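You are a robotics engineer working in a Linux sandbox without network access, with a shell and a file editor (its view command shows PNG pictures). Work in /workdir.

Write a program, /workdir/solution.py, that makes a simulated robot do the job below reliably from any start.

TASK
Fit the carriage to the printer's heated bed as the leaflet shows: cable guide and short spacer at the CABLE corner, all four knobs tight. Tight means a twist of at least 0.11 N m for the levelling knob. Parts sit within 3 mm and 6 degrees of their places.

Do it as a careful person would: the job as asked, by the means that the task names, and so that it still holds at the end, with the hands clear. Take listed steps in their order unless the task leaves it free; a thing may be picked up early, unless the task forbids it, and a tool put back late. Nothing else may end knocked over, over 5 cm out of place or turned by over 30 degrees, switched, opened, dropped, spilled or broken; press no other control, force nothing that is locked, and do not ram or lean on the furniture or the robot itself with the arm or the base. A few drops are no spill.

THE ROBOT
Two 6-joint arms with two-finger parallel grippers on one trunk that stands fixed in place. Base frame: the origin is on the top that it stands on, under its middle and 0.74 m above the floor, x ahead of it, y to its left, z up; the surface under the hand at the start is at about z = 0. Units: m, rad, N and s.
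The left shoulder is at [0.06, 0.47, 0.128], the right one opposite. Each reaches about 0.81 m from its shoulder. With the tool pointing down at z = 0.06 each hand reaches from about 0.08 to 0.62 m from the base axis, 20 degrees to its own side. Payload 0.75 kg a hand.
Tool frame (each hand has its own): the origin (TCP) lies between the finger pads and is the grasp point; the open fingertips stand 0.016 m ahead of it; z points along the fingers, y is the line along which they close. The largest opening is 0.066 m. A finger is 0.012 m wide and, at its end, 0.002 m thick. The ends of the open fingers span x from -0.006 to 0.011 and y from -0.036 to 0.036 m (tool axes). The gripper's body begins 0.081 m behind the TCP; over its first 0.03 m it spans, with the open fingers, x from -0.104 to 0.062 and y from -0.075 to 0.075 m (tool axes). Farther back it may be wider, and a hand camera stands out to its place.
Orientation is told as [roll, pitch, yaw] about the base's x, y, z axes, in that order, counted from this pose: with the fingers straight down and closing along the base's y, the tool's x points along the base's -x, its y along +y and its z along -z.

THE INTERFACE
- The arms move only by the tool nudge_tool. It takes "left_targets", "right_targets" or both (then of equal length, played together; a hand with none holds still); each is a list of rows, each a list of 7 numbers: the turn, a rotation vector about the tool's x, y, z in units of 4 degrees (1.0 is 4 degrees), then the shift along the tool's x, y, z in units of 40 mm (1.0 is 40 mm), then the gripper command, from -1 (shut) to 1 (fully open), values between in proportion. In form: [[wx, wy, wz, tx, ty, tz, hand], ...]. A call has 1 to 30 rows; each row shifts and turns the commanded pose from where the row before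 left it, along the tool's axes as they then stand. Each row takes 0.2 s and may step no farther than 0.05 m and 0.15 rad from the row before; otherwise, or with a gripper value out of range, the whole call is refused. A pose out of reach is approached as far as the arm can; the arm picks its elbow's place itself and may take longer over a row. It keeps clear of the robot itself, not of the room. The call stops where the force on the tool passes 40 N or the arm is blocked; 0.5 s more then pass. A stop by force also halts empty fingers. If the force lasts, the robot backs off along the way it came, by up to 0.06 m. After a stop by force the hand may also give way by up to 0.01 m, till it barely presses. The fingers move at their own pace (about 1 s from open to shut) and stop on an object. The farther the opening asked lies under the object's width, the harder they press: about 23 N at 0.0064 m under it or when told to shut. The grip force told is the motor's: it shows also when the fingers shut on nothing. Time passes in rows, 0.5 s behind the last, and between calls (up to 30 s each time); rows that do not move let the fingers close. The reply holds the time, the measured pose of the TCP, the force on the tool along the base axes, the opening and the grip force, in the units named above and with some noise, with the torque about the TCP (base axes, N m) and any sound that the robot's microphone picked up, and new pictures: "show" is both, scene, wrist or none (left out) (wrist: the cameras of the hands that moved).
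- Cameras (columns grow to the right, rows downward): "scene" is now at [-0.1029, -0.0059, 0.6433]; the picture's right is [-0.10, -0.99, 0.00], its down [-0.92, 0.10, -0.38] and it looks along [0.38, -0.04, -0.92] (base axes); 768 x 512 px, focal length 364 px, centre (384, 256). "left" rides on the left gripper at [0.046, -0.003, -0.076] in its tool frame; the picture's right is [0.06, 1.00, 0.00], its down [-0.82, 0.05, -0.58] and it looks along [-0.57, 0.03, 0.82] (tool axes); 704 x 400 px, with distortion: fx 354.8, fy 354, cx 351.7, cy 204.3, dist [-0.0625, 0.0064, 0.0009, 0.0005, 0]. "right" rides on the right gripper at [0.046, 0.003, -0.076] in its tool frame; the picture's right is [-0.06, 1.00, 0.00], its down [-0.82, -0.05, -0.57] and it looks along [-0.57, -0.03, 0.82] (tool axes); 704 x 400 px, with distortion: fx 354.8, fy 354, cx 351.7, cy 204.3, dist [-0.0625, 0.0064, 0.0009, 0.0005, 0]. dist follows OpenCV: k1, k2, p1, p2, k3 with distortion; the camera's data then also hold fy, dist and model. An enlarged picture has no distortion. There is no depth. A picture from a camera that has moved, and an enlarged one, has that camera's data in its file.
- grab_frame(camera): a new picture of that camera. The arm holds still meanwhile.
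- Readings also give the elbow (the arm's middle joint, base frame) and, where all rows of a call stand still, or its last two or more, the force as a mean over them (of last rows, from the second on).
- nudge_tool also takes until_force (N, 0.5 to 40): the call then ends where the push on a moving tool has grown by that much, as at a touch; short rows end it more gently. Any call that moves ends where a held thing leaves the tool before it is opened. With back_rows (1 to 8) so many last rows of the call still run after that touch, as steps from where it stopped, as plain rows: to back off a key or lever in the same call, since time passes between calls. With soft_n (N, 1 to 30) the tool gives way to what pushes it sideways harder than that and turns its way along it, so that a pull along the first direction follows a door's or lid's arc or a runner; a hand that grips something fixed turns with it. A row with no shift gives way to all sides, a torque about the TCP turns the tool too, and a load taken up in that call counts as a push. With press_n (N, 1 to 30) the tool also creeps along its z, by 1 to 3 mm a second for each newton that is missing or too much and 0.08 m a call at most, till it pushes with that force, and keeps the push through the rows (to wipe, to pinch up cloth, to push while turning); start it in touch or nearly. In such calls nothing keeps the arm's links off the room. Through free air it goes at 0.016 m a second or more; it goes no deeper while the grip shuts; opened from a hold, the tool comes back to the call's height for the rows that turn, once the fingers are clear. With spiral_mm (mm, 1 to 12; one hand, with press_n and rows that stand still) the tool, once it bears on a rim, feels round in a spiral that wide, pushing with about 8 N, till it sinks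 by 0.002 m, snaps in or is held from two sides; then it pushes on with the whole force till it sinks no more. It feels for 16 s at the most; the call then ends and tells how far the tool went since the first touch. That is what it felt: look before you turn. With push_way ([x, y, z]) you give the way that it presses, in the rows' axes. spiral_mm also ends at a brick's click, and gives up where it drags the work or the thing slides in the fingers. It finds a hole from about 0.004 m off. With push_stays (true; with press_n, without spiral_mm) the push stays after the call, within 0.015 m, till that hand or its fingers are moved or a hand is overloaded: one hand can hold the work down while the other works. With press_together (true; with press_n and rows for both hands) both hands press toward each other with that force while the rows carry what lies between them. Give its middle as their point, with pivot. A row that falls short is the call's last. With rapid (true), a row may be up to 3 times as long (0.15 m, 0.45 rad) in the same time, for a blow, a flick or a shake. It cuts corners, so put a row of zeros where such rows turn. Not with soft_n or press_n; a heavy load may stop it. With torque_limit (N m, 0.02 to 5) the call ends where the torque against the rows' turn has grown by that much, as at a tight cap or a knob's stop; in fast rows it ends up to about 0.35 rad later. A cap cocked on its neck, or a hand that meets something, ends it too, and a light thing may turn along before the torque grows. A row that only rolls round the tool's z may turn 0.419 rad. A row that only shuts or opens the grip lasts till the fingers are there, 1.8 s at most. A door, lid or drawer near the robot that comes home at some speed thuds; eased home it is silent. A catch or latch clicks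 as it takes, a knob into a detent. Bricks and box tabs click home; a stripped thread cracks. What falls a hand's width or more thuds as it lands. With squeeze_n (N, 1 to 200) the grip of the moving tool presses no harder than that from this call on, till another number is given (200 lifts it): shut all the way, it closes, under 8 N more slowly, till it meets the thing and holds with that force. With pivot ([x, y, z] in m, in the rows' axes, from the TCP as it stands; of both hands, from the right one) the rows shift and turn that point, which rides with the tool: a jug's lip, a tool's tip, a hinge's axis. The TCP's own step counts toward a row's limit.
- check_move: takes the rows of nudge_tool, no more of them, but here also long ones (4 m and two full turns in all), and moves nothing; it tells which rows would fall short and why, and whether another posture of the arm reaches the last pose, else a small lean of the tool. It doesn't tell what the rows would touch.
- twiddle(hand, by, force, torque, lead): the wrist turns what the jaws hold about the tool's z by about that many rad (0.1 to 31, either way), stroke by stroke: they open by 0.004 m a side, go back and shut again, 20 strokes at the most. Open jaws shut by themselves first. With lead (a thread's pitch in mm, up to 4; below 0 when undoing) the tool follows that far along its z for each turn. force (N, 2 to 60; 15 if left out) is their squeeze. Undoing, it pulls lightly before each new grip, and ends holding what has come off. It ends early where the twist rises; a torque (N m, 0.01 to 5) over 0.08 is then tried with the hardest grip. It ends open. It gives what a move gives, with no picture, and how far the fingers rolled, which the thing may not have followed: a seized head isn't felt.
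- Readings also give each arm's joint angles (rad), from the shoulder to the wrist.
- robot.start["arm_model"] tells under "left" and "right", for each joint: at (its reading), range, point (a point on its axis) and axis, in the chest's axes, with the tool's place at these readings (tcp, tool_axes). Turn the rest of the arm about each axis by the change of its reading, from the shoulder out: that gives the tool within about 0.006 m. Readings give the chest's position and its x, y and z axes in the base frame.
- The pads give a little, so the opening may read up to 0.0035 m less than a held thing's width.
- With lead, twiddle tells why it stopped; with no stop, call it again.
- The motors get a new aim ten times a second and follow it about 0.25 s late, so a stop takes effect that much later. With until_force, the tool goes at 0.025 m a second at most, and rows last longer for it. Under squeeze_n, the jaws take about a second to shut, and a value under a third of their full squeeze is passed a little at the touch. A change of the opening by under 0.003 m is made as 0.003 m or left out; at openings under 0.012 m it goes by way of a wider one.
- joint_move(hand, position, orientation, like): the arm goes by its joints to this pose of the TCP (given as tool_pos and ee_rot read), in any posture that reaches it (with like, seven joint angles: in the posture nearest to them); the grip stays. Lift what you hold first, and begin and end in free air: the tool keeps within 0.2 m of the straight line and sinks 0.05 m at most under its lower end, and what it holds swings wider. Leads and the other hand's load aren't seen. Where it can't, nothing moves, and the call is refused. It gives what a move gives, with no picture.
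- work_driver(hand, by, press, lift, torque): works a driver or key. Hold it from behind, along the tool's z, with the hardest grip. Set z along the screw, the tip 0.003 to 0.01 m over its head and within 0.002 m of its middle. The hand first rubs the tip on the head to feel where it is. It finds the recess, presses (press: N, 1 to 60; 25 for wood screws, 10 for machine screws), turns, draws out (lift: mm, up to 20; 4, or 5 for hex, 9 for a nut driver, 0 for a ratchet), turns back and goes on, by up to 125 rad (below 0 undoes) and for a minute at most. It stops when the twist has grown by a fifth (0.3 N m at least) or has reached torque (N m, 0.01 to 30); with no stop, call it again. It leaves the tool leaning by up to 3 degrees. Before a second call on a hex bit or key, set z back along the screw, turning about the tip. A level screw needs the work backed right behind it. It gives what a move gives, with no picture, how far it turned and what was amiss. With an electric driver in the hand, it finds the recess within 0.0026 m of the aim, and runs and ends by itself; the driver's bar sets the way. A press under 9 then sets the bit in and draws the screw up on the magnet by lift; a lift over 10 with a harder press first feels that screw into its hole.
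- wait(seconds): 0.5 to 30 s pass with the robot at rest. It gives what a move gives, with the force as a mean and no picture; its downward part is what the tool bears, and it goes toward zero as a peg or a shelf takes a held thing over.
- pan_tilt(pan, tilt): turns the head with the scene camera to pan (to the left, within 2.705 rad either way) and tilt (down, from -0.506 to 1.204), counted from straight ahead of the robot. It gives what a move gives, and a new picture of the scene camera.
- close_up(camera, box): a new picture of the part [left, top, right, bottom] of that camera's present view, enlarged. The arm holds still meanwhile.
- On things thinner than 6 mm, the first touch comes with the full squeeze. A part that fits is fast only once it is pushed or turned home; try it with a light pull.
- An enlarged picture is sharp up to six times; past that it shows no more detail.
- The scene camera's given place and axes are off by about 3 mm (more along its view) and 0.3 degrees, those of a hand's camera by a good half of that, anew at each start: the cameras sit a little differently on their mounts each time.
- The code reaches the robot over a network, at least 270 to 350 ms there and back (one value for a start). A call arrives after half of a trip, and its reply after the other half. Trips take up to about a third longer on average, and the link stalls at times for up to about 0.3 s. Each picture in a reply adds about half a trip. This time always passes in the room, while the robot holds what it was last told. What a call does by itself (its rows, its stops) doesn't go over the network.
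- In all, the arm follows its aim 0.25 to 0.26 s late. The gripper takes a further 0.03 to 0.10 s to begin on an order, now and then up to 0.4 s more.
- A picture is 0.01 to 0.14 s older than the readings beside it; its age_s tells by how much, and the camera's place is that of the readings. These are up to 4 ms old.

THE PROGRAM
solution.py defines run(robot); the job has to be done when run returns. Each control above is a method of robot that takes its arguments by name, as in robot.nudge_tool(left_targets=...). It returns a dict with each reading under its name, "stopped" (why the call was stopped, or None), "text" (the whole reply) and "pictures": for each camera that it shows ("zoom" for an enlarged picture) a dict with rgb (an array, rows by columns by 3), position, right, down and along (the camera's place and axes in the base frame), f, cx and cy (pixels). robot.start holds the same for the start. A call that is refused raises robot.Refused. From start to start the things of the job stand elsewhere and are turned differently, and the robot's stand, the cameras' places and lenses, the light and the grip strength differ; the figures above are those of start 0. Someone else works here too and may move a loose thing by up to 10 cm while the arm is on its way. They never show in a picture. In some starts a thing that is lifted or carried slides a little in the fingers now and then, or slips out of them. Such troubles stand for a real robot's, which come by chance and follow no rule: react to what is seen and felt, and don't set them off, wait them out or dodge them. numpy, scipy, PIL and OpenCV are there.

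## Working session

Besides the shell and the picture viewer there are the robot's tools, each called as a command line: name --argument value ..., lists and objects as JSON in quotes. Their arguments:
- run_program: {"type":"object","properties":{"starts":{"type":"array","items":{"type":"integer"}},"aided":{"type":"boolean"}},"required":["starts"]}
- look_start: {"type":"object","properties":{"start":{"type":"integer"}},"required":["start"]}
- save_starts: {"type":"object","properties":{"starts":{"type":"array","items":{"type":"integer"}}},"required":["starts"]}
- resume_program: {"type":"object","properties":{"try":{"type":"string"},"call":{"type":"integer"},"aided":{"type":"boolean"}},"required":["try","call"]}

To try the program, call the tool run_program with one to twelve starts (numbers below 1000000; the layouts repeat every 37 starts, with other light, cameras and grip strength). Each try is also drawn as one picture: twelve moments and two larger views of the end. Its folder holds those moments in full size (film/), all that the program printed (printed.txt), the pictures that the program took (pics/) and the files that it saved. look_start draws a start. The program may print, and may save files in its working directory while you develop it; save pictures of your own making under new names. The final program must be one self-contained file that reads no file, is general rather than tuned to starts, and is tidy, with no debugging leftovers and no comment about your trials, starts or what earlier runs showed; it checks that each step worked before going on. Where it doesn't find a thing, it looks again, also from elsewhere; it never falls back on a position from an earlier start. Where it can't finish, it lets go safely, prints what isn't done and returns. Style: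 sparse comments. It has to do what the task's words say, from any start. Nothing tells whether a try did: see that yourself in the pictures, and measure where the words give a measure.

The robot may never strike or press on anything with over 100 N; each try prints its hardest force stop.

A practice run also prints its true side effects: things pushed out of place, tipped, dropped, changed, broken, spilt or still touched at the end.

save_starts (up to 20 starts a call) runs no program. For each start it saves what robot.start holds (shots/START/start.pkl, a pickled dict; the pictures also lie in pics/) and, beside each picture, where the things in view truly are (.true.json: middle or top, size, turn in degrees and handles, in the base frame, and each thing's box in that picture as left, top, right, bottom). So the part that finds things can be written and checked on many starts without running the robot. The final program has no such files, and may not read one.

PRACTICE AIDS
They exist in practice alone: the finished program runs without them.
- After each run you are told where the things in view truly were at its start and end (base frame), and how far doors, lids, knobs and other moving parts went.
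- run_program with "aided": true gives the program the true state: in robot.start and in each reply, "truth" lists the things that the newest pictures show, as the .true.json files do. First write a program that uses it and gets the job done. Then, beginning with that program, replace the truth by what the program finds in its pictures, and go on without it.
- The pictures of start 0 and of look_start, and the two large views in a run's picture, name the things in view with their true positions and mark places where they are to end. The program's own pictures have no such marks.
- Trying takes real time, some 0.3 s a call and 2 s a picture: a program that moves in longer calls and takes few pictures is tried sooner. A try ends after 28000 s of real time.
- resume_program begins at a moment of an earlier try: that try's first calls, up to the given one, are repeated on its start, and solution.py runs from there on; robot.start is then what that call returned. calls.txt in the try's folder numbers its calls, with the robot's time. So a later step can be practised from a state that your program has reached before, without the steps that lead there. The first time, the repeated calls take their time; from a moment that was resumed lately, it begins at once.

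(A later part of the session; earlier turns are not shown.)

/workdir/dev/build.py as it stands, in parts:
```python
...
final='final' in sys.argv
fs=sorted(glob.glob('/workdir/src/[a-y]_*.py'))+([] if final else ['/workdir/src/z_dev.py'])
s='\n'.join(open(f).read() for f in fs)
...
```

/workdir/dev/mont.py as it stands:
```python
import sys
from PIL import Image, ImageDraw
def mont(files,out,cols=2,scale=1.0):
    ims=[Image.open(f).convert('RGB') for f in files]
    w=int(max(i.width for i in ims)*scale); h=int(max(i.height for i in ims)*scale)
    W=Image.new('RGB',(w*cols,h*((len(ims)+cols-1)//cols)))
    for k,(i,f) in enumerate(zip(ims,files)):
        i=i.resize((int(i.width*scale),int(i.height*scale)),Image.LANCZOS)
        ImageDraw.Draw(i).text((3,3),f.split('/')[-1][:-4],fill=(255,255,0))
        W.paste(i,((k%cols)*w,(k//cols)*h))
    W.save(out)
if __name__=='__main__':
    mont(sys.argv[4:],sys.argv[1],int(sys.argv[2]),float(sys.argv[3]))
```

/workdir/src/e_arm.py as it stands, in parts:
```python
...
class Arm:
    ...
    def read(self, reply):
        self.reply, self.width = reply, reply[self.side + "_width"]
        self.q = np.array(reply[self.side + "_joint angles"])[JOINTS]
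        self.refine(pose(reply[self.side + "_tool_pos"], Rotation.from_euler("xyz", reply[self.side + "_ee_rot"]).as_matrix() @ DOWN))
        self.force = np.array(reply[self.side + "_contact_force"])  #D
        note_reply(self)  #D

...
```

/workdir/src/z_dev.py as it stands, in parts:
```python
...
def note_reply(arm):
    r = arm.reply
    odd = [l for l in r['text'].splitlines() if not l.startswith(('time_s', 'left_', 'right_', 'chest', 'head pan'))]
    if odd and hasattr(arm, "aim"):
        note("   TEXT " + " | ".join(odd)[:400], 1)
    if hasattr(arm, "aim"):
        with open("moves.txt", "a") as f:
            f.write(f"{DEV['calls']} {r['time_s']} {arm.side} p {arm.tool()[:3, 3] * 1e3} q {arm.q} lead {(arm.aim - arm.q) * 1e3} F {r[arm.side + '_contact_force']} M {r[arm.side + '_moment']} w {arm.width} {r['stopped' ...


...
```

run_program --starts '[0,2,3,4,5,6,7,8]' --aided true

```text
start 0: the program ran to its end; ended at 967 s after 534 calls; force stops 1, the hardest at 46 N; side effects: bed spacer1 is still touched; picture: runs/012_start0/film.png
truly, at the start (base frame, m): heated bed middle [0.213, 0.011, 0.019], turned -85.0 degrees; cable guide middle [0.324, 0.37, 0.015], turned 154.0 degrees; short spacer middle [0.227, 0.368, 0.015], turned 112.0 degrees; long spacer middle [0.234, 0.304, 0.017], turned -79.0 degrees; long spacer middle [0.243, 0.215, 0.017], turned -1.0 degrees; long spacer middle [0.22, 0.185, 0.017], turned -92.0 degrees; bed carriage middle [0.225, -0.272, 0.018], turned 85.0 degrees; levelling knob middle [0.161, 0.343, 0.015], turned -92.0 degrees; levelling knob middle [0.118, 0.269, 0.013], turned 28.0 degrees; levelling knob middle [0.167, 0.17, 0.015], turned 112.0 degrees; levelling knob middle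 [0.301, 0.21, 0.015], turned 15.0 degrees; model kit box middle [0.52, -0.43, 0.035], turned -96.0 degrees; spacer board middle [0.223, 0.266, 0.006], turned -92.0 degrees; carriage board middle [0.235, -0.231, 0.004], turned -87.0 degrees; leaflet middle [0.485, -0.055, 0.133], turned -99.0 degrees
truly, at the end (base frame, m): heated bed middle [0.216, 0.018, 0.019], turned -84.0 degrees; cable guide middle [0.298, 0.102, 0.01], turned -84.0 degrees; short spacer middle [0.283, 0.101, 0.016], turned 162.0 degrees; long spacer middle [0.268, -0.466, 0.189], turned -144.0 degrees; long spacer middle [0.313, -0.048, 0.012], turned -113.0 degrees; long spacer middle [0.299, -0.048, 0.028], turned 162.0 degrees; bed carriage middle [0.225, -0.272, 0.018], turned 85.0 degrees; levelling knob middle [0.161, 0.345, 0.015], turned -92.0 degrees; levelling knob middle [0.117, 0.27, 0.013], turned 30.0 degrees; levelling knob middle [0.167, 0.171, 0.015], turned 112.0 degrees; levelling knob middle [0.301, 0.211, 0.015], turned 15.0 degrees; spacer board middle [0.223, 0.267, 0.006], turned -92.0 degrees; model kit box middle [0.52, -0.43, 0.035], turned -96.0 degrees; carriage board middle [0.235, -0.231, 0.004], turned -87.0 degrees
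[260]    STOPPED stopped in row 9 (right hand): the force on the tool passed its limit at 46 N (the readings are from after the stop); the commanded pose is now the measured one :: lead [  4.67  55.4   31.87   4.06 -59.65   3.79]
[266] TROUBLE the long spacer does not sit in its place
[329] TROUBLE the long spacer does not sit in its place
[539] TROUBLE the long spacer does not go on
[670] TROUBLE the long spacer does not go on
[819] TROUBLE the long spacer does not go on
[957] TROUBLE the long spacer does not go on
[966] fitted 2 slack False
[966] real 1514

start 2: the program ran to its end; ended at 1118 s after 626 calls; force stops 0; side effects: none; picture: runs/012_start2/film.png
truly, at the start (base frame, m): heated bed middle [0.244, -0.032, 0.019], turned -91.0 degrees; cable guide middle [0.293, 0.285, 0.018], turned -90.0 degrees; short spacer middle [0.192, 0.289, 0.015], turned 121.0 degrees; long spacer middle [0.23, 0.238, 0.017], turned -90.0 degrees; long spacer middle [0.203, 0.191, 0.017], turned -180.0 degrees; long spacer middle [0.231, 0.151, 0.017], turned 22.0 degrees; bed carriage middle [0.228, -0.269, 0.018], turned -103.0 degrees; levelling knob middle [0.047, 0.199, 0.007], turned 163.0 degrees; levelling knob middle [0.151, 0.229, 0.015], turned 145.0 degrees; levelling knob middle [0.164, 0.129, 0.015], turned -111.0 degrees; levelling knob middle [0.31, 0.202, 0.015], turned 36.0 degrees; leaflet middle [0.496, -0.073, 0.133], turned -96.0 degrees; spacer board middle [0.23, 0.215, 0.006], turned -90.0 degrees; carriage board middle [0.228, -0.269, 0.004], turned -103.0 degrees
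truly, at the end (base frame, m): heated bed middle [0.245, -0.032, 0.019], turned -90.0 degrees; cable guide middle [0.336, 0.042, 0.01], turned -91.0 degrees; long spacer middle [0.17, 0.044, 0.014], turned 31.0 degrees; bed carriage middle [0.245, -0.031, 0.033], turned -90.0 degrees; levelling knob middle [0.047, 0.199, 0.007], turned 163.0 degrees; levelling knob middle [0.32, 0.043, 0.038], turned 99.0 degrees; levelling knob middle [0.164, 0.13, 0.015], turned -111.0 degrees; levelling knob middle [0.31, 0.203, 0.015], turned 36.0 degrees; carriage board middle [0.228, -0.269, 0.004], turned -103.0 degrees; model kit box middle [0.52, -0.48, 0.035], turned -96.0 degrees; spacer board middle [0.23, 0.216, 0.006], turned -90.0 degrees
[227] TROUBLE the long spacer is not where it was seen
[666] TROUBLE the knob does not go on
[901] TROUBLE the bed is not where it was
[948] TROUBLE the bed is not where it was
[987] TROUBLE the bed is not where it was
[1031] TROUBLE the bed is not where it was
[1075] TROUBLE the bed is not where it was
[1111] TROUBLE the bed is not where it was
[1117] fitted 7 slack True
[1117] real 1649

start 3: the program ran to its end; ended at 690 s after 346 calls; force stops 1, the hardest at 40 N; side effects: none; picture: runs/012_start3/film.png
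truly, at the start (base frame, m): heated bed middle [0.243, 0.022, 0.019], turned -93.0 degrees; cable guide middle [0.299, 0.342, 0.018], turned -95.0 degrees; short spacer middle [0.236, 0.353, 0.015], turned -95.0 degrees; long spacer middle [0.21, 0.309, 0.017], turned 105.0 degrees; long spacer middle [0.241, 0.243, 0.017], turned -50.0 degrees; long spacer middle [0.255, 0.168, 0.017], turned -28.0 degrees; bed carriage middle [0.225, -0.296, 0.018], turned 120.0 degrees; levelling knob middle [-0.021, 0.223, 0.007], turned 43.0 degrees; levelling knob middle [0.076, 0.229, 0.007], turned 101.0 degrees; levelling knob middle [0.173, 0.205, 0.015], turned -71.0 degrees; levelling knob middle [0.288, 0.209, 0.015], turned -95.0 degrees; leaflet middle [0.483, -0.061, 0.133], turned -91.0 degrees; spacer board middle [0.23, 0.278, 0.006], turned -95.0 degrees; carriage board middle [0.212, -0.266, 0.004], turned -86.0 degrees
truly, at the end (base frame, m): heated bed middle [0.241, 0.018, 0.019], turned -93.0 degrees; cable guide middle [0.339, 0.082, 0.01], turned -83.0 degrees; short spacer middle [0.236, 0.353, 0.015], turned -95.0 degrees; long spacer middle [0.21, 0.309, 0.017], turned 105.0 degrees; long spacer middle [0.241, 0.243, 0.017], turned -50.0 degrees; long spacer middle [0.255, 0.168, 0.017], turned -28.0 degrees; bed carriage middle [0.225, -0.296, 0.018], turned 120.0 degrees; levelling knob middle [-0.021, 0.223, 0.007], turned 43.0 degrees; levelling knob middle [0.076, 0.229, 0.007], turned 101.0 degrees; levelling knob middle [0.173, 0.205, 0.015], turned -71.0 degrees; levelling knob middle [0.288, 0.209, 0.015], turned -95.0 degrees; spacer board middle [0.23, 0.278, 0.006], turned -95.0 degrees; carriage board middle [0.212, -0.266, 0.004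], turned -86.0 degrees; model kit box middle [0.52, -0.43, 0.035], turned -96.0 degrees
[219] TROUBLE the cable guide does not sit in its place
[369] TROUBLE the cable guide does not sit in its place
[419] TROUBLE the fingers don't get round the cable guide
[579]    STOPPED stopped in row 1 (left hand): the force on the tool passed its limit at 40 N (the readings are from after the stop); the commanded pose is now the measured one :: lead [-0.28 12.16 17.85  3.44 -8.2  10.41]
[585] TROUBLE the cable guide does not sit in its place
[631] TROUBLE the fingers don't get round the cable guide
[679] TROUBLE the fingers don't get round the cable guide
[690] fitted 0 slack False
[690] real 919

start 4: the program ran to its end; ended at 805 s after 387 calls; force stops 0; side effects: none; picture: runs/012_start4/film.png
truly, at the start (base frame, m): heated bed middle [0.325, -0.08, 0.019], turned -90.0 degrees; cable guide middle [0.378, 0.274, 0.016], turned -35.0 degrees; short spacer middle [0.33, 0.24, 0.015], turned -90.0 degrees; long spacer middle [0.33, 0.188, 0.017], turned -90.0 degrees; long spacer middle [0.299, 0.166, 0.017], turned -10.0 degrees; long spacer middle [0.306, 0.044, 0.009], turned 79.0 degrees; bed carriage middle [0.268, -0.334, 0.018], turned 177.0 degrees; levelling knob middle [0.103, 0.227, 0.007], turned -90.0 degrees; levelling knob middle [0.22, 0.184, 0.009], turned 123.0 degrees; levelling knob middle [0.236, 0.097, 0.015], turned -11.0 degrees; levelling knob middle [0.392, 0.12, 0.015], turned -90.0 degrees; spacer board middle [0.33, 0.165, 0.006], turned -90.0 degrees; leaflet middle [0.611, -0.099, 0.133], turned -90.0 degrees; carriage board middle [0.337, -0.366, 0.004], turned -100.0 degrees
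truly, at the end (base frame, m): heated bed middle [0.326, -0.081, 0.019], turned -90.0 degrees; cable guide middle [0.417, -0.005, 0.01], turned -90.0 degrees; short spacer middle [0.322, -0.004, 0.012], turned -134.0 degrees; long spacer middle [0.33, 0.188, 0.017], turned -90.0 degrees; long spacer middle [0.299, 0.166, 0.017], turned -10.0 degrees; long spacer middle [0.306, 0.044, 0.009], turned 79.0 degrees; bed carriage middle [0.268, -0.334, 0.018], turned 177.0 degrees; levelling knob middle [0.103, 0.227, 0.007], turned -90.0 degrees; levelling knob middle [0.22, 0.184, 0.009], turned 123.0 degrees; levelling knob middle [0.236, 0.097, 0.015], turned -11.0 degrees; levelling knob middle [0.392, 0.12, 0.015], turned -90.0 degrees; carriage board middle [0.337, -0.366, 0.004], turned -100.0 degrees; spacer board middle [0.33, 0.165, 0.006], turned -90.0 degrees; model kit box middle [0.62, -0.53, 0.035], turned -96.0 degrees
[454] TROUBLE the short spacer does not go on
[497] TROUBLE the short spacer is not where it was seen
[554] TROUBLE the short spacer is not where it was seen
[616] TROUBLE the short spacer is not where it was seen
[718] TROUBLE the short spacer is not where it was seen
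[797] TROUBLE no short spacer is seen
[804] fitted 1 slack False
[804] real 1148

start 5: the program ran to its end; ended at 376 s after 151 calls; force stops 0; side effects: none; picture: runs/012_start5/film.png
truly, at the start (base frame, m): heated bed middle [0.29, 0.057, 0.019], turned -84.0 degrees; cable guide middle [0.329, 0.446, 0.012], turned -157.0 degrees; short spacer middle [0.295, 0.383, 0.015], turned -157.0 degrees; long spacer middle [0.28, 0.338, 0.017], turned -90.0 degrees; long spacer middle [0.253, 0.299, 0.017], turned -4.0 degrees; long spacer middle [0.268, 0.219, 0.017], turned -163.0 degrees; bed carriage middle [0.256, -0.22, 0.018], turned -77.0 degrees; levelling knob middle [0.215, 0.39, 0.015], turned -90.0 degrees; levelling knob middle [0.185, 0.317, 0.015], turned -169.0 degrees; levelling knob middle [0.111, 0.258, 0.007], turned -59.0 degrees; levelling knob middle [0.322, 0.252, 0.015], turned -93.0 degrees; leaflet middle [0.532, 0.019, 0.133], turned -89.0 degrees; spacer board middle [0.28, 0.315, 0.006], turned -90.0 degrees; carriage board middle [0.25, -0.194, 0.004], turned -107.0 degrees
truly, at the end (base frame, m): heated bed middle [0.29, 0.057, 0.019], turned -84.0 degrees; cable guide middle [0.329, 0.446, 0.012], turned -157.0 degrees; short spacer middle [0.295, 0.383, 0.015], turned -157.0 degrees; long spacer middle [0.28, 0.338, 0.017], turned -90.0 degrees; long spacer middle [0.253, 0.299, 0.017], turned -4.0 degrees; long spacer middle [0.268, 0.219, 0.017], turned -163.0 degrees; bed carriage middle [0.256, -0.22, 0.018], turned -77.0 degrees; levelling knob middle [0.215, 0.39, 0.015], turned -90.0 degrees; levelling knob middle [0.185, 0.317, 0.015], turned -169.0 degrees; levelling knob middle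 [0.111, 0.258, 0.007], turned -59.0 degrees; levelling knob middle [0.322, 0.252, 0.015], turned -93.0 degrees; spacer board middle [0.28, 0.315, 0.006], turned -90.0 degrees; carriage board middle [0.25, -0.194, 0.004], turned -107.0 degrees; model kit box middle [0.57, -0.38, 0.035], turned -96.0 degrees
[77] TROUBLE the cable guide is not where it was seen
[161] TROUBLE no cable guide is seen
[179] TROUBLE the cable guide is not where it was seen
[264] TROUBLE no cable guide is seen
[282] TROUBLE the cable guide is not where it was seen
[368] TROUBLE no cable guide is seen
[376] fitted 0 slack False
[376] real 504

start 6: the program ran to its end; ended at 1262 s after 702 calls; force stops 0; side effects: none; picture: runs/012_start6/film.png
truly, at the start (base frame, m): heated bed middle [0.284, -0.047, 0.019], turned -92.0 degrees; cable guide middle [0.352, 0.306, 0.016], turned 5.0 degrees; short spacer middle [0.302, 0.315, 0.015], turned 77.0 degrees; long spacer middle [0.274, 0.247, 0.017], turned -89.0 degrees; long spacer middle [0.253, 0.184, 0.017], turned -89.0 degrees; long spacer middle [0.287, 0.122, 0.017], turned -160.0 degrees; bed carriage middle [0.294, -0.294, 0.018], turned -104.0 degrees; levelling knob middle [0.207, 0.297, 0.015], turned -89.0 degrees; levelling knob middle [0.116, 0.217, 0.007], turned 8.0 degrees; levelling knob middle [0.224, 0.121, 0.015], turned -136.0 degrees; levelling knob middle [0.337, 0.18, 0.015], turned -89.0 degrees; spacer board middle [0.274, 0.224, 0.006], turned -89.0 degrees; leaflet middle [0.566, 0.005, 0.133], turned -92.0 degrees; carriage board middle [0.256, -0.296, 0.004], turned -98.0 degrees
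truly, at the end (base frame, m): heated bed middle [0.284, -0.053, 0.019], turned -92.0 degrees; cable guide middle [0.378, 0.017, 0.01], turned -94.0 degrees; bed carriage middle [0.284, -0.053, 0.033], turned -92.0 degrees; levelling knob middle [0.208, 0.298, 0.015], turned -89.0 degrees; levelling knob middle [0.116, 0.217, 0.007], turned 8.0 degrees; levelling knob middle [0.225, 0.121, 0.015], turned -136.0 degrees; levelling knob middle [0.362, 0.019, 0.035], turned 21.0 degrees; carriage board middle [0.256, -0.296, 0.004], turned -98.0 degrees; spacer board middle [0.275, 0.225, 0.006], turned -89.0 degrees; model kit box middle [0.57, -0.48, 0.035], turned -96.0 degrees
[660] TROUBLE the knob does not go on
[845] TROUBLE the knob does not go on
[1020] TROUBLE the bed is not where it was
[1073] TROUBLE the bed is not where it was
[1121] TROUBLE the bed is not where it was
[1168] TROUBLE the bed is not where it was
[1216] TROUBLE the bed is not where it was
[1255] TROUBLE the bed is not where it was
[1262] fitted 7 slack True
[1262] real 2099

start 7: the program ran to its end; ended at 942 s after 474 calls; force stops 0; side effects: none; picture: runs/012_start7/film.png
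truly, at the start (base frame, m): heated bed middle [0.277, -0.035, 0.019], turned -89.0 degrees; cable guide middle [0.373, 0.347, 0.011], turned -140.0 degrees; short spacer middle [0.23, 0.303, 0.015], turned 147.0 degrees; long spacer middle [0.28, 0.238, 0.017], turned -90.0 degrees; long spacer middle [0.28, 0.186, 0.017], turned -90.0 degrees; long spacer middle [0.306, 0.096, 0.009], turned 45.0 degrees; bed carriage middle [0.267, -0.311, 0.018], turned -20.0 degrees; levelling knob middle [0.123, 0.298, 0.007], turned -136.0 degrees; levelling knob middle [0.215, 0.215, 0.015], turned -90.0 degrees; levelling knob middle [0.166, 0.131, 0.008], turned -70.0 degrees; levelling knob middle [0.342, 0.17, 0.015], turned -90.0 degrees; spacer board middle [0.28, 0.215, 0.006], turned -90.0 degrees; leaflet middle [0.556, 0.022, 0.133], turned -90.0 degrees; carriage board middle [0.28, -0.304, 0.004], turned -85.0 degrees
truly, at the end (base frame, m): heated bed middle [0.272, -0.034, 0.019], turned -88.0 degrees; cable guide middle [0.359, 0.044, 0.01], turned -88.0 degrees; long spacer middle [0.195, 0.038, 0.014], turned 87.0 degrees; bed carriage middle [0.271, -0.034, 0.033], turned -88.0 degrees; levelling knob middle [0.123, 0.298, 0.007], turned -136.0 degrees; levelling knob middle [0.344, 0.043, 0.036], turned -74.0 degrees; levelling knob middle [0.166, 0.131, 0.008], turned -69.0 degrees; levelling knob middle [0.341, 0.169, 0.015], turned -90.0 degrees; carriage board middle [0.28, -0.304, 0.004], turned -85.0 degrees; spacer board middle [0.279, 0.214, 0.006], turned -90.0 degrees; model kit box middle [0.57, -0.48, 0.035], turned -96.0 degrees
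[682] TROUBLE the bed is not where it was
[736] TROUBLE the bed is not where it was
[789] TROUBLE the bed is not where it was
[830] TROUBLE the bed is not where it was
[878] TROUBLE the bed is not where it was
[935] TROUBLE the bed is not where it was
[942] fitted 7 slack True
[942] real 1298

start 8: the program ran to its end; ended at 1004 s after 486 calls; force stops 0; side effects: none; picture: runs/012_start8/film.png
truly, at the start (base frame, m): heated bed middle [0.231, 0.005, 0.019], turned -93.0 degrees; cable guide middle [0.303, 0.352, 0.018], turned -154.0 degrees; short spacer middle [0.23, 0.34, 0.015], turned -90.0 degrees; long spacer middle [0.276, 0.279, 0.017], turned 129.0 degrees; long spacer middle [0.211, 0.228, 0.017], turned -145.0 degrees; long spacer middle [0.253, 0.142, 0.009], turned -71.0 degrees; bed carriage middle [0.194, -0.277, 0.018], turned -20.0 degrees; levelling knob middle [0.165, 0.34, 0.015], turned -90.0 degrees; levelling knob middle [0.122, 0.277, 0.012], turned 26.0 degrees; levelling knob middle [0.165, 0.19, 0.015], turned -90.0 degrees; levelling knob middle [0.292, 0.22, 0.015], turned -90.0 degrees; leaflet middle [0.495, -0.032, 0.133], turned -85.0 degrees; spacer board middle [0.23, 0.265, 0.006], turned -90.0 degrees; carriage board middle [0.229, -0.254, 0.004], turned -107.0 degrees
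truly, at the end (base frame, m): heated bed middle [0.222, -0.001, 0.019], turned -91.0 degrees; cable guide middle [0.313, 0.073, 0.01], turned -91.0 degrees; long spacer middle [0.147, 0.074, 0.014], turned 137.0 degrees; bed carriage middle [0.221, -0.001, 0.033], turned -91.0 degrees; levelling knob middle [0.162, 0.339, 0.015], turned -90.0 degrees; levelling knob middle [0.12, 0.276, 0.012], turned 25.0 degrees; levelling knob middle [0.297, 0.073, 0.035], turned 17.0 degrees; levelling knob middle [0.29, 0.221, 0.015], turned -89.0 degrees; spacer board middle [0.228, 0.265, 0.006], turned -89.0 degrees; carriage board middle [0.229, -0.254, 0.004], turned -107.0 degrees; model kit box middle [0.52, -0.43, 0.035], turned -96.0 degrees
[762] TROUBLE the bed is not where it was
[818] TROUBLE the bed is not where it was
[867] TROUBLE the bed is not where it was
[905] TROUBLE the bed is not where it was
[948] TROUBLE the bed is not where it was
[997] TROUBLE the bed is not where it was
[1004] fitted 7 slack True
[1004] real 1499
```

```bash
cd /workdir; cat > dev/lg.sh <<'E'
#!/bin/bash
# lg.sh run from_time to_time [pattern to drop]
awk -v a=$2 -v b=$3 '{t=$2; gsub(/\]/,"",t); if (t+0>=a && t+0<=b) print}' /workdir/runs/$1/log.txt | grep -v "${4:-settle\|ckpt}" | tr -s ' ' | cut -c1-${5:-170}
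E
chmod +x dev/lg.sh; dev/lg.sh 012_start0 205 400
```

```text
[105 209] TEXT left joints allow a turn about the tool's z of: [2.967, -2.967]
[105 209] detour -0.023 -> 0.039
[106 215] TEXT right joints allow a turn about the tool's z of: [3.142, -2.793]
[107 215] spot long spacer 1.04 [291.33 1.01 3.77] tilt 0.4 moved [-5.26 -3.75 -0.64]
[108 217] TEXT right joints allow a turn about the tool's z of: [3.142, -2.793]
[109 219] TEXT right joints allow a turn about the tool's z of: [3.142, -2.793]
[110 221] TEXT right joints allow a turn about the tool's z of: [3.142, -2.793]
[111 224] TEXT right joints allow a turn about the tool's z of: [3.142, -2.793]
[112 224] spot long spacer 0.90 [291.07 1.07 3.6 ] tilt 0.3 moved [-0.31 0.02 0.01]
[112 224] pick miss [-0.03 -0.05 19.17]
[113 227] TEXT right joints allow a turn about the tool's z of: [3.142, -2.793]
[113 227] slide [ 0.04 -0.06 -19.17] extra 0.0 went [ -1.55 0.24 -19.07] F [2.7 3.6 4.5]
[114 229] TEXT right joints allow a turn about the tool's z of: [3.142, -2.793]
[114 229] gripped 0.0135 held [ 2.66 0. 15.63] tilt 0.1
[115 231] TEXT right joints allow a turn about the tool's z of: [3.142, -2.793]
[116 231] sight held 0.89 moved [-0.9 -0.14 1.41] [-0.13 0.56 -0. ] width 0.0135
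[117 235] TEXT right joints allow a turn about the tool's z of: [4.189, -1.745]
[118 235] sight held 0.79 moved [0.14 0.06 0.01] [ 0.02 0.31 -0. ] width 0.0135
[119 235] sight bed [0.65 0.92 0. ] moved [ 4.12 0.03 -0.41] [-0.17 -0.09 0.36]
[119 235] line up 0 miss [ 1.48 -4.26 11.1 ] [ 0.42 0.6 -0.51]
[120 239] TEXT right joints allow a turn about the tool's z of: [4.189, -1.745]
[121 242] TEXT right joints allow a turn about the tool's z of: [4.189, -1.745]
[122 245] TEXT right joints allow a turn about the tool's z of: [4.189, -1.745]
[123 248] TEXT right joints allow a turn about the tool's z of: [4.189, -1.745]
[124 248] sight held 0.79 moved [ 0.01 -0.01 0. ] [ 0.09 0.05 -0. ] width 0.0135
[125 248] sight bed [0.62 0.91 0. ] moved [-0.15 -0. 0.03] [0.04 0.06 0.02]
[125 248] line up 1 miss [-0.51 1.11 0.93] [-0.08 0.16 0.02]
[126 252] TEXT right joints allow a turn about the tool's z of: [4.189, -1.745]
[127 252] sight held 0.83 moved [-0.04 -0.03 0.07] [ 0.03 0.03 -0. ] width 0.0135
[128 252] sight bed [0.63 0.91 0. ] moved [ 0.08 0. -0.02] [ 0.01 0.02 -0.01]
[128 252] line up 2 miss [0.13 0.44 0.06] [-0.06 0. -0.05]
[129 255] TEXT right joints allow a turn about the tool's z of: [4.189, -1.745]
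[129 255] slide [ -0.04 -0.01 -13.06] extra 0.0 went [-0.11 1.49 -8.41] F [ 4.3 5.1 15.4]
[130 256] TEXT right joints allow a turn about the tool's z of: [4.189, -1.745]
[130 256] slide [ -0.04 -0.01 -13.06] extra 4.0 went [ 0.5 2.04 -9.03] F [ 4.8 2.2 18.7]
[131 258] TEXT right joints allow a turn about the tool's z of: [4.189, -1.745]
[131 258] slide [ -0.04 -0.01 -13.06] extra 6.0 went [ 1. 2.16 -9.58] F [ 3.1 1. 18.7]
[131 258] entry short 3.5 at [ 0.13 -2.25 29.48 -13.88 0.27 1.14]
[132 260] TEXT right joints allow a turn about the tool's z of: [4.189, -1.745] | stops so far: 1, the hardest at 46 N | stopped in row 9 (right hand): the force on the t
[132 260] STOPPED stopped in row 9 (right hand): the force on the tool passed its limit at 46 N (the readings are from after the stop); the commanded pose is now the meas
[133 261] TEXT stops so far: 1, the hardest at 46 N
[133 261] slide [ -0.09 -0.03 -29.48] extra 0.0 went [ 0.72 -1.36 -2.77] F [-5.5 -7.7 -3.2]
[133 261] seated long spacer short 26.7 in tool [ 0.14 2.36 26.67]
[134 262] TEXT right joints allow a turn about the tool's z of: [4.189, -1.745] | stops so far: 1, the hardest at 46 N
[135 264] TEXT right joints allow a turn about the tool's z of: [4.189, -1.745] | stops so far: 1, the hardest at 46 N
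[136 266] TEXT right joints allow a turn about the tool's z of: [4.189, -1.745] | stops so far: 1, the hardest at 46 N
[137 266] sight bed [0.95 0.93 0.44] moved [-2.01 -4.91 0.25] [-0.01 -0.05 0.09]
[138 266] placed long spacer 0.29 off [ 1.37 -0.48 -1.36] [-1.17 -3.2 0.01]
[138 266] TROUBLE the long spacer does not sit in its place
[138 266] detour 0.001 -> 0.039
[139 274] TEXT right joints allow a turn about the tool's z of: [2.967, -2.967] | stops so far: 1, the hardest at 46 N
[140 276] TEXT right joints allow a turn about the tool's z of: [2.967, -2.967] | stops so far: 1, the hardest at 46 N
[142 277] bed [ 0.21 0.01 0. 0. -0. -1.49] [0.97 0.99 0.09]
[143 277] cable guide at [0.02 0. 0.01] 0.42
[143 277] cable guide at [0.03 0.02 0.01] 0.45
[143 277] long spacer at [0.23 0.19 0.02] 1.00
[143 277] long spacer at [0.24 0.31 0.02] 1.00
[143 277] knob at [0.12 0.27 0.02] 1.02
[143 277] knob at [0.17 0.17 0.02] 1.06
[143 277] knob at [0.16 0.34 0.02] 1.06
[143 277] knob at [0.31 0.21 0.02] 1.06
[143 277] long spacer by right cost 4.03 direct True
[143 277] detour -0.019 -> 0.038
[144 287] TEXT right joints allow a turn about the tool's z of: [2.793, -3.142] | stops so far: 1, the hardest at 46 N
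[145 287] spot long spacer 1.06 [221.69 179.8 8.18] tilt 0.4 moved [-5.7 -6.74 1.18]
[146 289] TEXT right joints allow a turn about the tool's z of: [2.793, -3.142] | stops so far: 1, the hardest at 46 N
[147 290] TEXT right joints allow a turn about the tool's z of: [2.793, -3.142] | stops so far: 1, the hardest at 46 N
[148 293] TEXT right joints allow a turn about the tool's z of: [2.793, -3.142] | stops so far: 1, the hardest at 46 N
[149 296] TEXT right joints allow a turn about the tool's z of: [2.793, -3.142] | stops so far: 1, the hardest at 46 N
[150 296] spot long spacer 0.92 [221.44 179.5 8.13] tilt 0.6 moved [-0.28 -0.36 0.01]
[150 296] pick miss [-1.31 -0.71 20.92]
[151 299] TEXT right joints allow a turn about the tool's z of: [2.793, -3.142] | stops so far: 1, the hardest at 46 N
[151 299] slide [ 3.1 10.45 -17.85] extra 0.0 went [ 2.03 9.16 -19.03] F [ -5.8 -21.6 2.5]
[152 300] TEXT right joints allow a turn about the tool's z of: [2.793, -3.142] | stops so far: 1, the hardest at 46 N
[152 300] gripped 0.0135 held [ 0.21 0. 15.45] tilt 31.3
[153 303] TEXT right joints allow a turn about the tool's z of: [2.793, -3.142] | stops so far: 1, the hardest at 46 N
[154 303] sight held 0.66 moved [-1.12 0.44 0.32] [-1.78 5.8 0.24] width 0.0135
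[155 310] TEXT right joints allow a turn about the tool's z of: [0.873, -5.061] | stops so far: 1, the hardest at 46 N
[156 310] sight held 0.64 moved [ 0.41 0.2 -0.49] [-0.08 0.1 0.04] width 0.0135
[157 310] sight bed [0.76 0.65 0. ] moved [ 4.77 -2.62 -0.24] [ 0.2 0. -0.22]
[157 310] line up 0 miss [-3.96 -2. 9.42] [-0.48 -0.37 0.14]
[158 314] TEXT right joints allow a turn about the tool's z of: [0.873, -5.061] | stops so far: 1, the hardest at 46 N
[159 314] sight held 0.62 moved [ 0.05 0.03 -0.05] [-0.13 0.09 0.08] width 0.0135
[160 314] sight bed [0.8 0.75 0. ] moved [-0.04 -0.06 -0.19] [-0.05 -0.03 -0.08]
[160 314] line up 1 miss [-0.11 0.25 1.04] [-0.09 0.64 0.03]
[161 317] TEXT right joints allow a turn about the tool's z of: [0.873, -5.061] | stops so far: 1, the hardest at 46 N
[161 317] slide [ 0.04 -0. -14.04] extra 0.0 went [ -0.96 0.84 -14.04] F [0.6 2.8 4.9]
[161 317] entry short -0.0 at [-0.52 -1.07 25.96 -5.3 13.18 4.71]
[162 320] TEXT right joints allow a turn about the tool's z of: [0.873, -5.236] | stops so far: 1, the hardest at 46 N
[162 320] slide [ 0.07 -0.01 -25.96] extra 0.0 went [ 1.31 1.48 -11.87] F [-3.2 -0.3 20.4]
[163 321] TEXT right joints allow a turn about the tool's z of: [0.873, -5.236] | stops so far: 1, the hardest at 46 N
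[163 321] slide [ 0.07 -0.01 -25.96] extra 4.0 went [ 1.27 1.82 -13.11] F [-2.5 0.7 24.3]
[164 323] TEXT right joints allow a turn about the tool's z of: [0.873, -5.236] | stops so far: 1, the hardest at 46 N
[164 323] slide [ 0.07 -0.01 -25.96] extra 8.0 went [ 1.35 2.36 -14.25] F [-3.5 -3.8 23.9]
[164 323] seated long spacer short 11.7 in tool [ 6.07 -3.39 10.19]
[165 324] TEXT right joints allow a turn about the tool's z of: [0.873, -5.236] | stops so far: 1, the hardest at 46 N
[166 328] TEXT right joints allow a turn about the tool's z of: [0.873, -5.061] | stops so far: 1, the hardest at 46 N
[167 329] TEXT right joints allow a turn about the tool's z of: [0.873, -5.061] | stops so far: 1, the hardest at 46 N
[168 329] sight bed [0.72 0.44 0. ] moved [-1.48 2.35 0.71] [-0.1 -0.02 0.16]
[169 329] placed long spacer 0.18 off [-0.6 -0.26 -0.13] [ 1.3 1.75 -0.01]
[169 329] TROUBLE the long spacer does not sit in its place
[169 329] detour -0.015 -> 0.039
[170 337] TEXT right joints allow a turn about the tool's z of: [2.967, -2.967] | stops so far: 1, the hardest at 46 N
[171 341] TEXT right joints allow a turn about the tool's z of: [2.967, -2.967] | stops so far: 1, the hardest at 46 N
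[173 342] bed [ 0.22 0.01 0. 0. -0. -1.48] [0.96 0.99 0.27]
[174 342] cable guide at [0.02 0. 0.01] 0.42
[174 342] cable guide at [0.03 0.02 0.01] 0.44
[174 342] long spacer at [0.24 0.31 0.02] 1.00
[174 342] knob at [0.12 0.27 0.02] 1.02
[174 342] knob at [0.17 0.17 0.02] 1.06
[174 342] knob at [0.16 0.35 0.02] 1.07
[174 342] knob at [0.31 0.21 0.02] 1.06
[174 342] long spacer by left cost 0.01 direct False
[175 349] TEXT left joints allow a turn about the tool's z of: [2.793, -3.142] | stops so far: 1, the hardest at 46 N
[176 349] spot long spacer 1.01 [239.96 302.19 8.79] tilt 0.2 moved [-1.85 -6.46 1.79]
[177 350] TEXT left joints allow a turn about the tool's z of: [2.967, -3.142] | stops so far: 1, the hardest at 46 N
[178 352] TEXT left joints allow a turn about the tool's z of: [2.967, -3.142] | stops so far: 1, the hardest at 46 N
[179 355] TEXT left joints allow a turn about the tool's z of: [2.967, -3.142] | stops so far: 1, the hardest at 46 N
[180 358] TEXT left joints allow a turn about the tool's z of: [2.967, -3.142] | stops so far: 1, the hardest at 46 N
[181 361] TEXT left joints allow a turn about the tool's z of: [2.967, -3.142] | stops so far: 1, the hardest at 46 N
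[182 361] spot long spacer 0.90 [239.76 302.38 8.58] tilt 0.2 moved [-0.26 0.28 0.11]
[182 361] pick miss [ 1.07 0.91 19.17]
[183 364] TEXT left joints allow a turn about the tool's z of: [2.967, -3.142] | stops so far: 1, the hardest at 46 N
[183 364] slide [ -0.01 -0.06 -19.17] extra 0.0 went [ -0.57 -0.14 -18.24] F [ 2.1 -0.7 5.7]
[184 365] TEXT left joints allow a turn about the tool's z of: [2.967, -3.142] | stops so far: 1, the hardest at 46 N
[184 365] gripped 0.0131 held [ 3.57 0. 16.43] tilt 0.0
[185 367] TEXT left joints allow a turn about the tool's z of: [2.967, -3.142] | stops so far: 1, the hardest at 46 N
[186 367] sight held 0.79 moved [0.15 0.11 0.22] [ 0.13 -0.11 0. ] width 0.0131
[186 367] rest 0.46
[187 373] TEXT left joints allow a turn about the tool's z of: [2.793, -3.142] | stops so far: 1, the hardest at 46 N
[188 373] sight held 0.83 moved [-0.12 0.02 0.46] [0.02 0.12 0. ] width 0.0131
[189 373] sight bed [0.89 0.96 0.39] moved [3.88 2.57 0.01] [ 0.26 0.01 -0.31]
[190 376] TEXT left joints allow a turn about the tool's z of: [2.793, -3.142] | stops so far: 1, the hardest at 46 N
[191 379] TEXT left joints allow a turn about the tool's z of: [2.793, -3.142] | stops so far: 1, the hardest at 46 N
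[192 380] TEXT left joints allow a turn about the tool's z of: [2.793, -3.142] | stops so far: 1, the hardest at 46 N
[192 380] slide [-0. -0. -8.6] extra 0.0 went [ 0.37 -0.6 -7.08] F [ 1.1 -2.2 11.3]
[193 382] TEXT left joints allow a turn about the tool's z of: [2.793, -3.142] | stops so far: 1, the hardest at 46 N
[193 382] slide [-0. -0. -8.6] extra 1.5 went [ 0.39 -0.7 -7.07] F [ 0.5 -1.5 11.3]
[194 383] TEXT left joints allow a turn about the tool's z of: [2.793, -3.142] | stops so far: 1, the hardest at 46 N
[194 383] slide [-0. -0. -8.6] extra 2.0 went [ 0.39 -0.7 -7.07] F [-0.2 -0.5 10.9]
[195 384] TEXT left joints allow a turn about the tool's z of: [2.793, -3.142] | stops so far: 1, the hardest at 46 N
[196 388] TEXT left joints allow a turn about the tool's z of: [2.793, -3.142] | stops so far: 1, the hardest at 46 N
[197 389] TEXT left joints allow a turn about the tool's z of: [2.793, -3.142] | stops so far: 1, the hardest at 46 N
[197 389] long spacer by right cost 0.32 direct True
[198 395] TEXT left joints allow a turn about the tool's z of: [2.967, -2.967] | stops so far: 1, the hardest at 46 N
[198 395] detour -0.009 -> 0.039
```

```bash
cd /workdir && sed -i 's/"${4:-settle\\|ckpt}"/"TEXT\\|detour\\|${4:-settle\\|ckpt}"/' dev/lg.sh && python3 - <<'E'
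p='src/z_dev.py'; s=open(p).read()
s=s.replace("'chest', 'head pan'))]","'chest', 'head pan', 'left joints allow', 'right joints allow', 'stops so far'))]")
open(p,'w').write(s)
E
grep -h TEXT runs/012_*/log.txt | sed 's/.*TEXT //; s/[a-z]* joints allow a turn[^|]*|\?//g; s/stops so far[^|]*|\?//' | cut -c1-200 | sort | uniq -c | sort -rn | head -20
python3 dev/mont.py /tmp/m1.png 2 1 runs/012_start0/ov/0119_bed.jpg runs/012_start0/ov/0128_bed.jpg runs/012_start0/ov/0137_bed.jpg runs/012_start0/ov/0138_placed.jpg
```

```text
   1914 
    285  
      1   stopped in row 9 (right hand): the force on the tool passed its limit at 46 N (the readings are from after the stop); the commanded pose is now the measured one
      1   stopped in row 1 (left hand): the force on the tool passed its limit at 40 N (the readings are from after the stop); the commanded pose is now the measured one
```

View /tmp/m1.png

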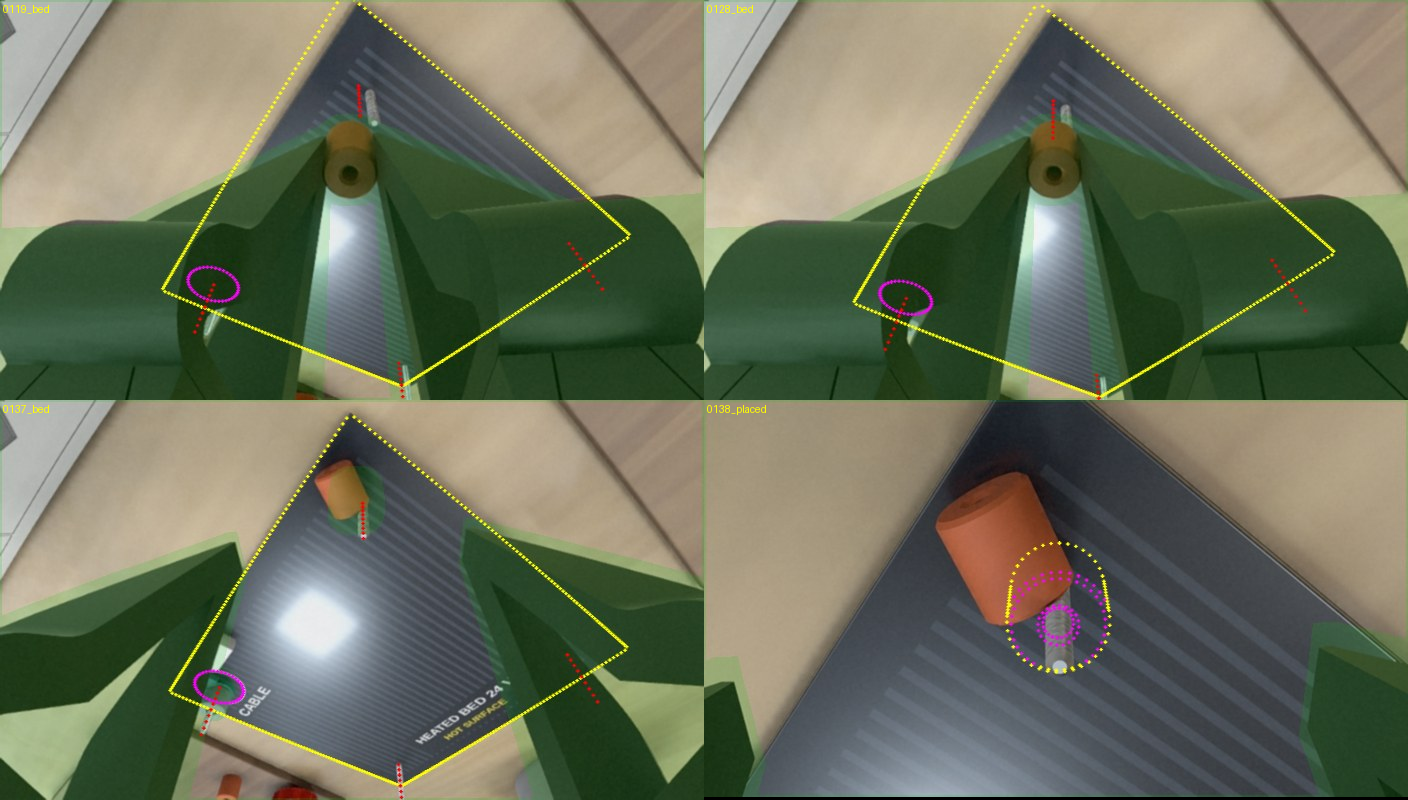

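```bash
cd /workdir && dev/lg.sh 012_start8 640 770 "settle\|ckpt\|slide" 200 | tail -42
```

```text
[323 650] knob by left cost 0.01 direct True
[325 655] spot knob 1.01 [166.07 185.62 10.77] tilt 0.5 moved [-0.65 4.28 1.77]
[331 668] spot knob 0.84 [165.95 185.41 10. ] tilt 0.1 moved [-0.02 -0.2 -0.77]
[331 668] pick miss [ 0.23 -0.75 17.89]
[333 673] gripped 0.038 held [-0.71 0. 14.64] tilt 0.1
[335 675] sight held 0.86 moved [0.82 0.12 0.3 ] [ 0.2 -0.06 -0. ] width 0.038
[337 679] sight held 0.82 moved [-0.06 0.01 0.06] [0.07 0.13 0. ] width 0.038
[338 679] sight bed [0.87 0.73 0. ] moved [0.89 0.11 0.4 ] [ 0.1 0. -0.03]
[338 679] line up 0 miss [0.95 2.94 9.57] [0.24 0.55 0.58]
[342 689] sight held 0.83 moved [ 0.02 -0.04 -0.06] [0.04 0.04 0. ] width 0.038
[343 689] sight bed [0.8 0.65 0.07] moved [ 0.06 -1.49 -0.09] [-0. 0. -0.02]
[343 689] line up 1 miss [ 1.33 -0.41 -1.8 ] [ 0.1 0.23 -0.1 ]
[346 696] sight held 0.83 moved [ 0.01 0. -0.02] [0. 0.03 0. ] width 0.038
[347 696] sight bed [0.84 0.65 0. ] moved [0.25 0.71 0.14] [ 0.02 -0.02 0.01]
[347 696] line up 2 miss [ 0.05 -1.85 -1.51] [-0.09 0.18 -0.08]
[350 703] sight held 0.83 moved [-0.03 -0. 0.02] [ 0.03 -0.08 -0. ] width 0.038
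[351 703] sight bed [0.85 0.65 0.21] moved [-0.26 -1.02 -0.11] [-0.08 0.02 -0.05]
[351 703] line up 3 miss [ 1.09 -1.49 0.98] [ 0.07 -0.14 -0.18]
[354 710] sight held 0.84 moved [-0.03 0. 0.01] [-0.04 -0.05 -0. ] width 0.038
[355 710] sight bed [0.86 0.67 0. ] moved [-0.01 -1.95 0.24] [-0.03 0.04 0.01]
[355 710] line up 4 miss [ 0.88 0.02 -1.23] [ 0.18 -0.07 -0.24]
[358 716] entry short -0.8 at [ 0.75 1.43 -0.76 4.27 -1. -0.91]
[362 721] sight bed [0.85 0.69 0. ] moved [ 1.25 0.61 -0.27] [ 0.19 -0.08 -0.14]
[363 721] placed knob 0.81 off [0.06 0.53 0.54] [-0.21 0.08 -0.04]
[364 724] tighten left variant 3 stroke 2.8 -2.8
[367 736] spot knob 1.01 [308.8 70.33 31.94] tilt 0.2 moved [-0.4 2.09 0.69]
[371 742] spot knob 0.87 [308.58 70.45 31.67] tilt 0.1 moved [-0.26 0.15 -0.29]
[371 742] pick miss [ 1.26 -1.8 16.32]
[373 745] sight bed [0.62 0.9 0. ] moved [-3.01 0. -0.85] [-0.23 -0.2 -0.07]
[374 745] spot knob 0.85 [308.97 70.26 31.68] tilt 0.2 moved [ 0.39 -0.19 0.05]
[374 745] stroke 0 knob z 32.21 in tool [ 0.25 -2.23 0.56] bed yaw -93.20 truth [{'centre': [0.308, 0.072, 0.038], 'yaw': -140.0, 'tilt': 0}]
[375 749] shut tips [ 1.08 -0.79 35.98] q6 -2.794 lead -5 tau 0.058 F [-1.2, 2.1, 5.1] w 0.0389 g 26.0
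[376 752] end tips [ 0.87 -1.41 35.37] q6 2.793 lead 7 tau -0.107 F [1.7, -0.7, 5.0] w 0.0389 g 25.7
[379 758] sight bed [0.5 0.85 0.11] moved [-0.25 -0. 0.03] [0.06 0.08 0.38]
[379 758] sight bed [0.5 0.84 0. ] moved [-0.28 -3.06 -0.1 ] [0.03 0.1 0.38]
[381 762] TROUBLE the bed is not where it was
[384 770] bed [ 0.23 -0.01 0. -0. -0.01 -1.61] [0.97 0.98 0. ]
[385 770] cable guide at [0.12 0.55 0.01] 0.49
[385 770] knob at [0.12 0.27 0.02] 1.05
[385 770] knob at [0.16 0.33 0.02] 1.05
[385 770] knob at [0.29 0.21 0.02] 1.04
[385 770] tighten left variant 3 stroke 2.8 -2.8
```

```bash
cd /workdir && dev/lg.sh 012_start6 590 665 "settle\|ckpt\|sight" 150 | tail -30
```

```text
[323 591] line up 0 miss [2.12 1.33 4.96] [ 0.21 0.34 -0.05]
[327 598] line up 1 miss [2.1 0.79 1.14] [-0.02 -0.02 -0.15]
[333 610] line up 2 miss [ 2.03 0.62 -0.19] [ 0.09 -0.09 -0.19]
[336 614] line up 3 miss [1.74 0.59 0.95] [-0.14 0.04 -0.17]
[341 624] line up 4 miss [ 1.97 0.98 -0.07] [ 0.16 0.05 -0.14]
[342 627] slide [ 0.03 0.02 -11.93] extra 0.0 went [-1.29 1.42 -4.53] F [ 0.9 -1.1 12.9]
[343 628] slide [ 0.03 0.02 -11.93] extra 4.0 went [-0.76 0.63 -4.59] F [ 4.4 -5.6 17.2]
[344 629] slide [ 0.03 0.02 -11.93] extra 6.0 went [-0.94 -0.16 -5.05] F [ 4.2 -7.3 18. ]
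[344 629] entry short 6.9 at [ 2.44 0.15 6.88 9.22 -12.67 -0.68]
[347 631] line up 0 miss [ 2.35 -0.03 4.95] [ 1.18 1.81 -0.07]
[352 640] line up 1 miss [2.12 0.68 0.37] [0.14 0.51 0.03]
[355 644] line up 2 miss [1.91 0.25 0.11] [ 0.04 0.17 -0.02]
[358 648] line up 3 miss [1.7 1.03 0.97] [ 0.01 -0.04 -0.2 ]
[361 652] line up 4 miss [ 1.24 0.76 -1.11] [-0.23 0.06 0.01]
[362 656] slide [ 0.03 0.02 -10.89] extra 0.0 went [ 0.02 0.87 -3.92] F [ 7.4 -9.3 16.2]
[363 657] slide [ 0.03 0.02 -10.89] extra 4.0 went [ 0.26 0.38 -3.87] F [ 6.2 -8. 17.2]
[364 658] slide [ 0.03 0.02 -10.89] extra 6.0 went [ 0.36 -0.11 -3.67] F [ 4. -3.9 17.2]
[364 658] entry short 7.2 at [ 1.64 1.36 7.23 8.96 -15.72 2.54]
[365 660] TROUBLE the knob does not go on
```

```bash
cd /workdir && python3 dev/mont.py /tmp/m1.png 2 1 runs/012_start8/ov/0351_bed.jpg runs/012_start8/ov/0379_bed.jpg runs/012_start6/ov/0341_bed.jpg runs/012_start6/ov/0361_bed.jpg; dev/lg.sh 012_start6 598 625 "ckpt" 220
```

```text
[325 598] settle 1 miss [-0. -0.66 1.68] spin [-0.44 -0. -0.11] dq [ 1.03 4.96 -3.61 -4.4 4.85 3.76] trim [ -1.4 -12.12 1.91 1. -3.35 0.13] sg [ 1. 1. 1. 1. -1. 1.]
[326 598] sight held 0.78 moved [ 0.09 -0.01 -0.11] [0.02 0.15 0. ] width 0.0378
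[327 598] sight bed [0.87 0.6 0.07] moved [0.03 0.1 0.13] [ 0.03 -0.05 0.01]
[327 598] line up 1 miss [2.1 0.79 1.14] [-0.02 -0.02 -0.15]
[328 602] settle 0 miss [-0.93 0.6 -3.23] spin [0.31 0.15 0.3 ] dq [-1.2 -3.47 -4.43 1.08 2.09 -6.51] trim [-0.94 -9.89 0.29 -0.98 -1.16 1.82] sg [ 1. 1. 1. 1. -1. 1.]
[329 604] settle 1 miss [ 0.67 -0.31 1.41] spin [-0.05 -0.09 0.1 ] dq [ 0.38 -0.36 5.42 0.76 -3.45 -1.49] trim [ -1.9 -12.67 -3.25 -0.11 0.51 -3.38] sg [ 1. 1. 1. 1. -1. 1.]
[330 607] settle 2 miss [ 0.89 -0.08 1.54] spin [-0.23 -0.12 -0.29] dq [ 1.52 2.76 0.06 -0.69 1.43 6.78] trim [ -1.73 -12.83 -0.81 0.23 -1.04 -4.06] sg [ 1. 1. 1. 1. -1. 1.]
[331 610] settle 3 miss [-0.11 -0.24 0.42] spin [-0.13 -0.18 -0.17] dq [-0.92 3.35 -4.78 1.28 5.09 1.94] trim [ -1.05 -11.59 -0.79 -0.08 -0.4 -1. ] sg [ 1. 1. 1. 1. -1. 1.]
[332 610] sight held 0.78 moved [-0. 0.01 -0.03] [-0.08 -0.03 0. ] width 0.0378
[333 610] sight bed [0.88 0.57 0. ] moved [ 0.1 -0.16 -0.06] [-0. -0.01 -0. ]
[333 610] line up 2 miss [ 2.03 0.62 -0.19] [ 0.09 -0.09 -0.19]
[334 614] settle 0 miss [-0. -0.17 1.63] spin [-0.17 -0.02 -0.13] dq [ 0.38 3.04 -0.15 -1.41 -0.33 2.77] trim [ -1.46 -10.08 -2.94 0.5 1.89 -0.13] sg [ 1. 1. 1. 1. -1. 1.]
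[335 614] sight held 0.78 moved [ 0.03 -0.02 -0. ] [ 0.06 0.08 -0. ] width 0.0378
[336 614] sight bed [0.89 0.57 0. ] moved [-0.08 -0.05 0.03] [-0.01 0.05 0.01]
[336 614] line up 3 miss [1.74 0.59 0.95] [-0.14 0.04 -0.17]
[337 618] settle 0 miss [ 0.06 0.77 -2.57] spin [0.37 0.16 0.1 ] dq [ 0.33 -5.94 2.35 1.44 -3.24 -1.79] trim [-1.29 -8.71 -3. -0.14 1.75 1.11] sg [ 1. 1. 1. 1. -1. 1.]
[338 621] settle 1 miss [-0.03 -0.45 2.37] spin [-0.02 -0.19 -0.14] dq [-1.5 2.21 3.93 2.54 -3.91 0.52] trim [ -1.14 -11.38 -1.95 0.51 0.29 0.31] sg [ 1. 1. 1. 1. -1. 1.]
[339 624] settle 2 miss [ 0.18 -0.34 0.47] spin [-0.02 -0.19 -0.13] dq [-1.1 0.78 0.15 2.57 1.3 0.76] trim [ -1.82 -10.39 -0.18 1.66 -1.47 0.54] sg [ 1. 1. 1. 1. -1. 1.]
[340 624] sight held 0.78 moved [-0.03 0.02 -0. ] [-0.09 -0.07 0. ] width 0.0378
[341 624] sight bed [0.89 0.6 0. ] moved [ 0.02 0. -0.02] [ 0.01 -0. -0. ]
[341 624] line up 4 miss [ 1.97 0.98 -0.07] [ 0.16 0.05 -0.14]
```

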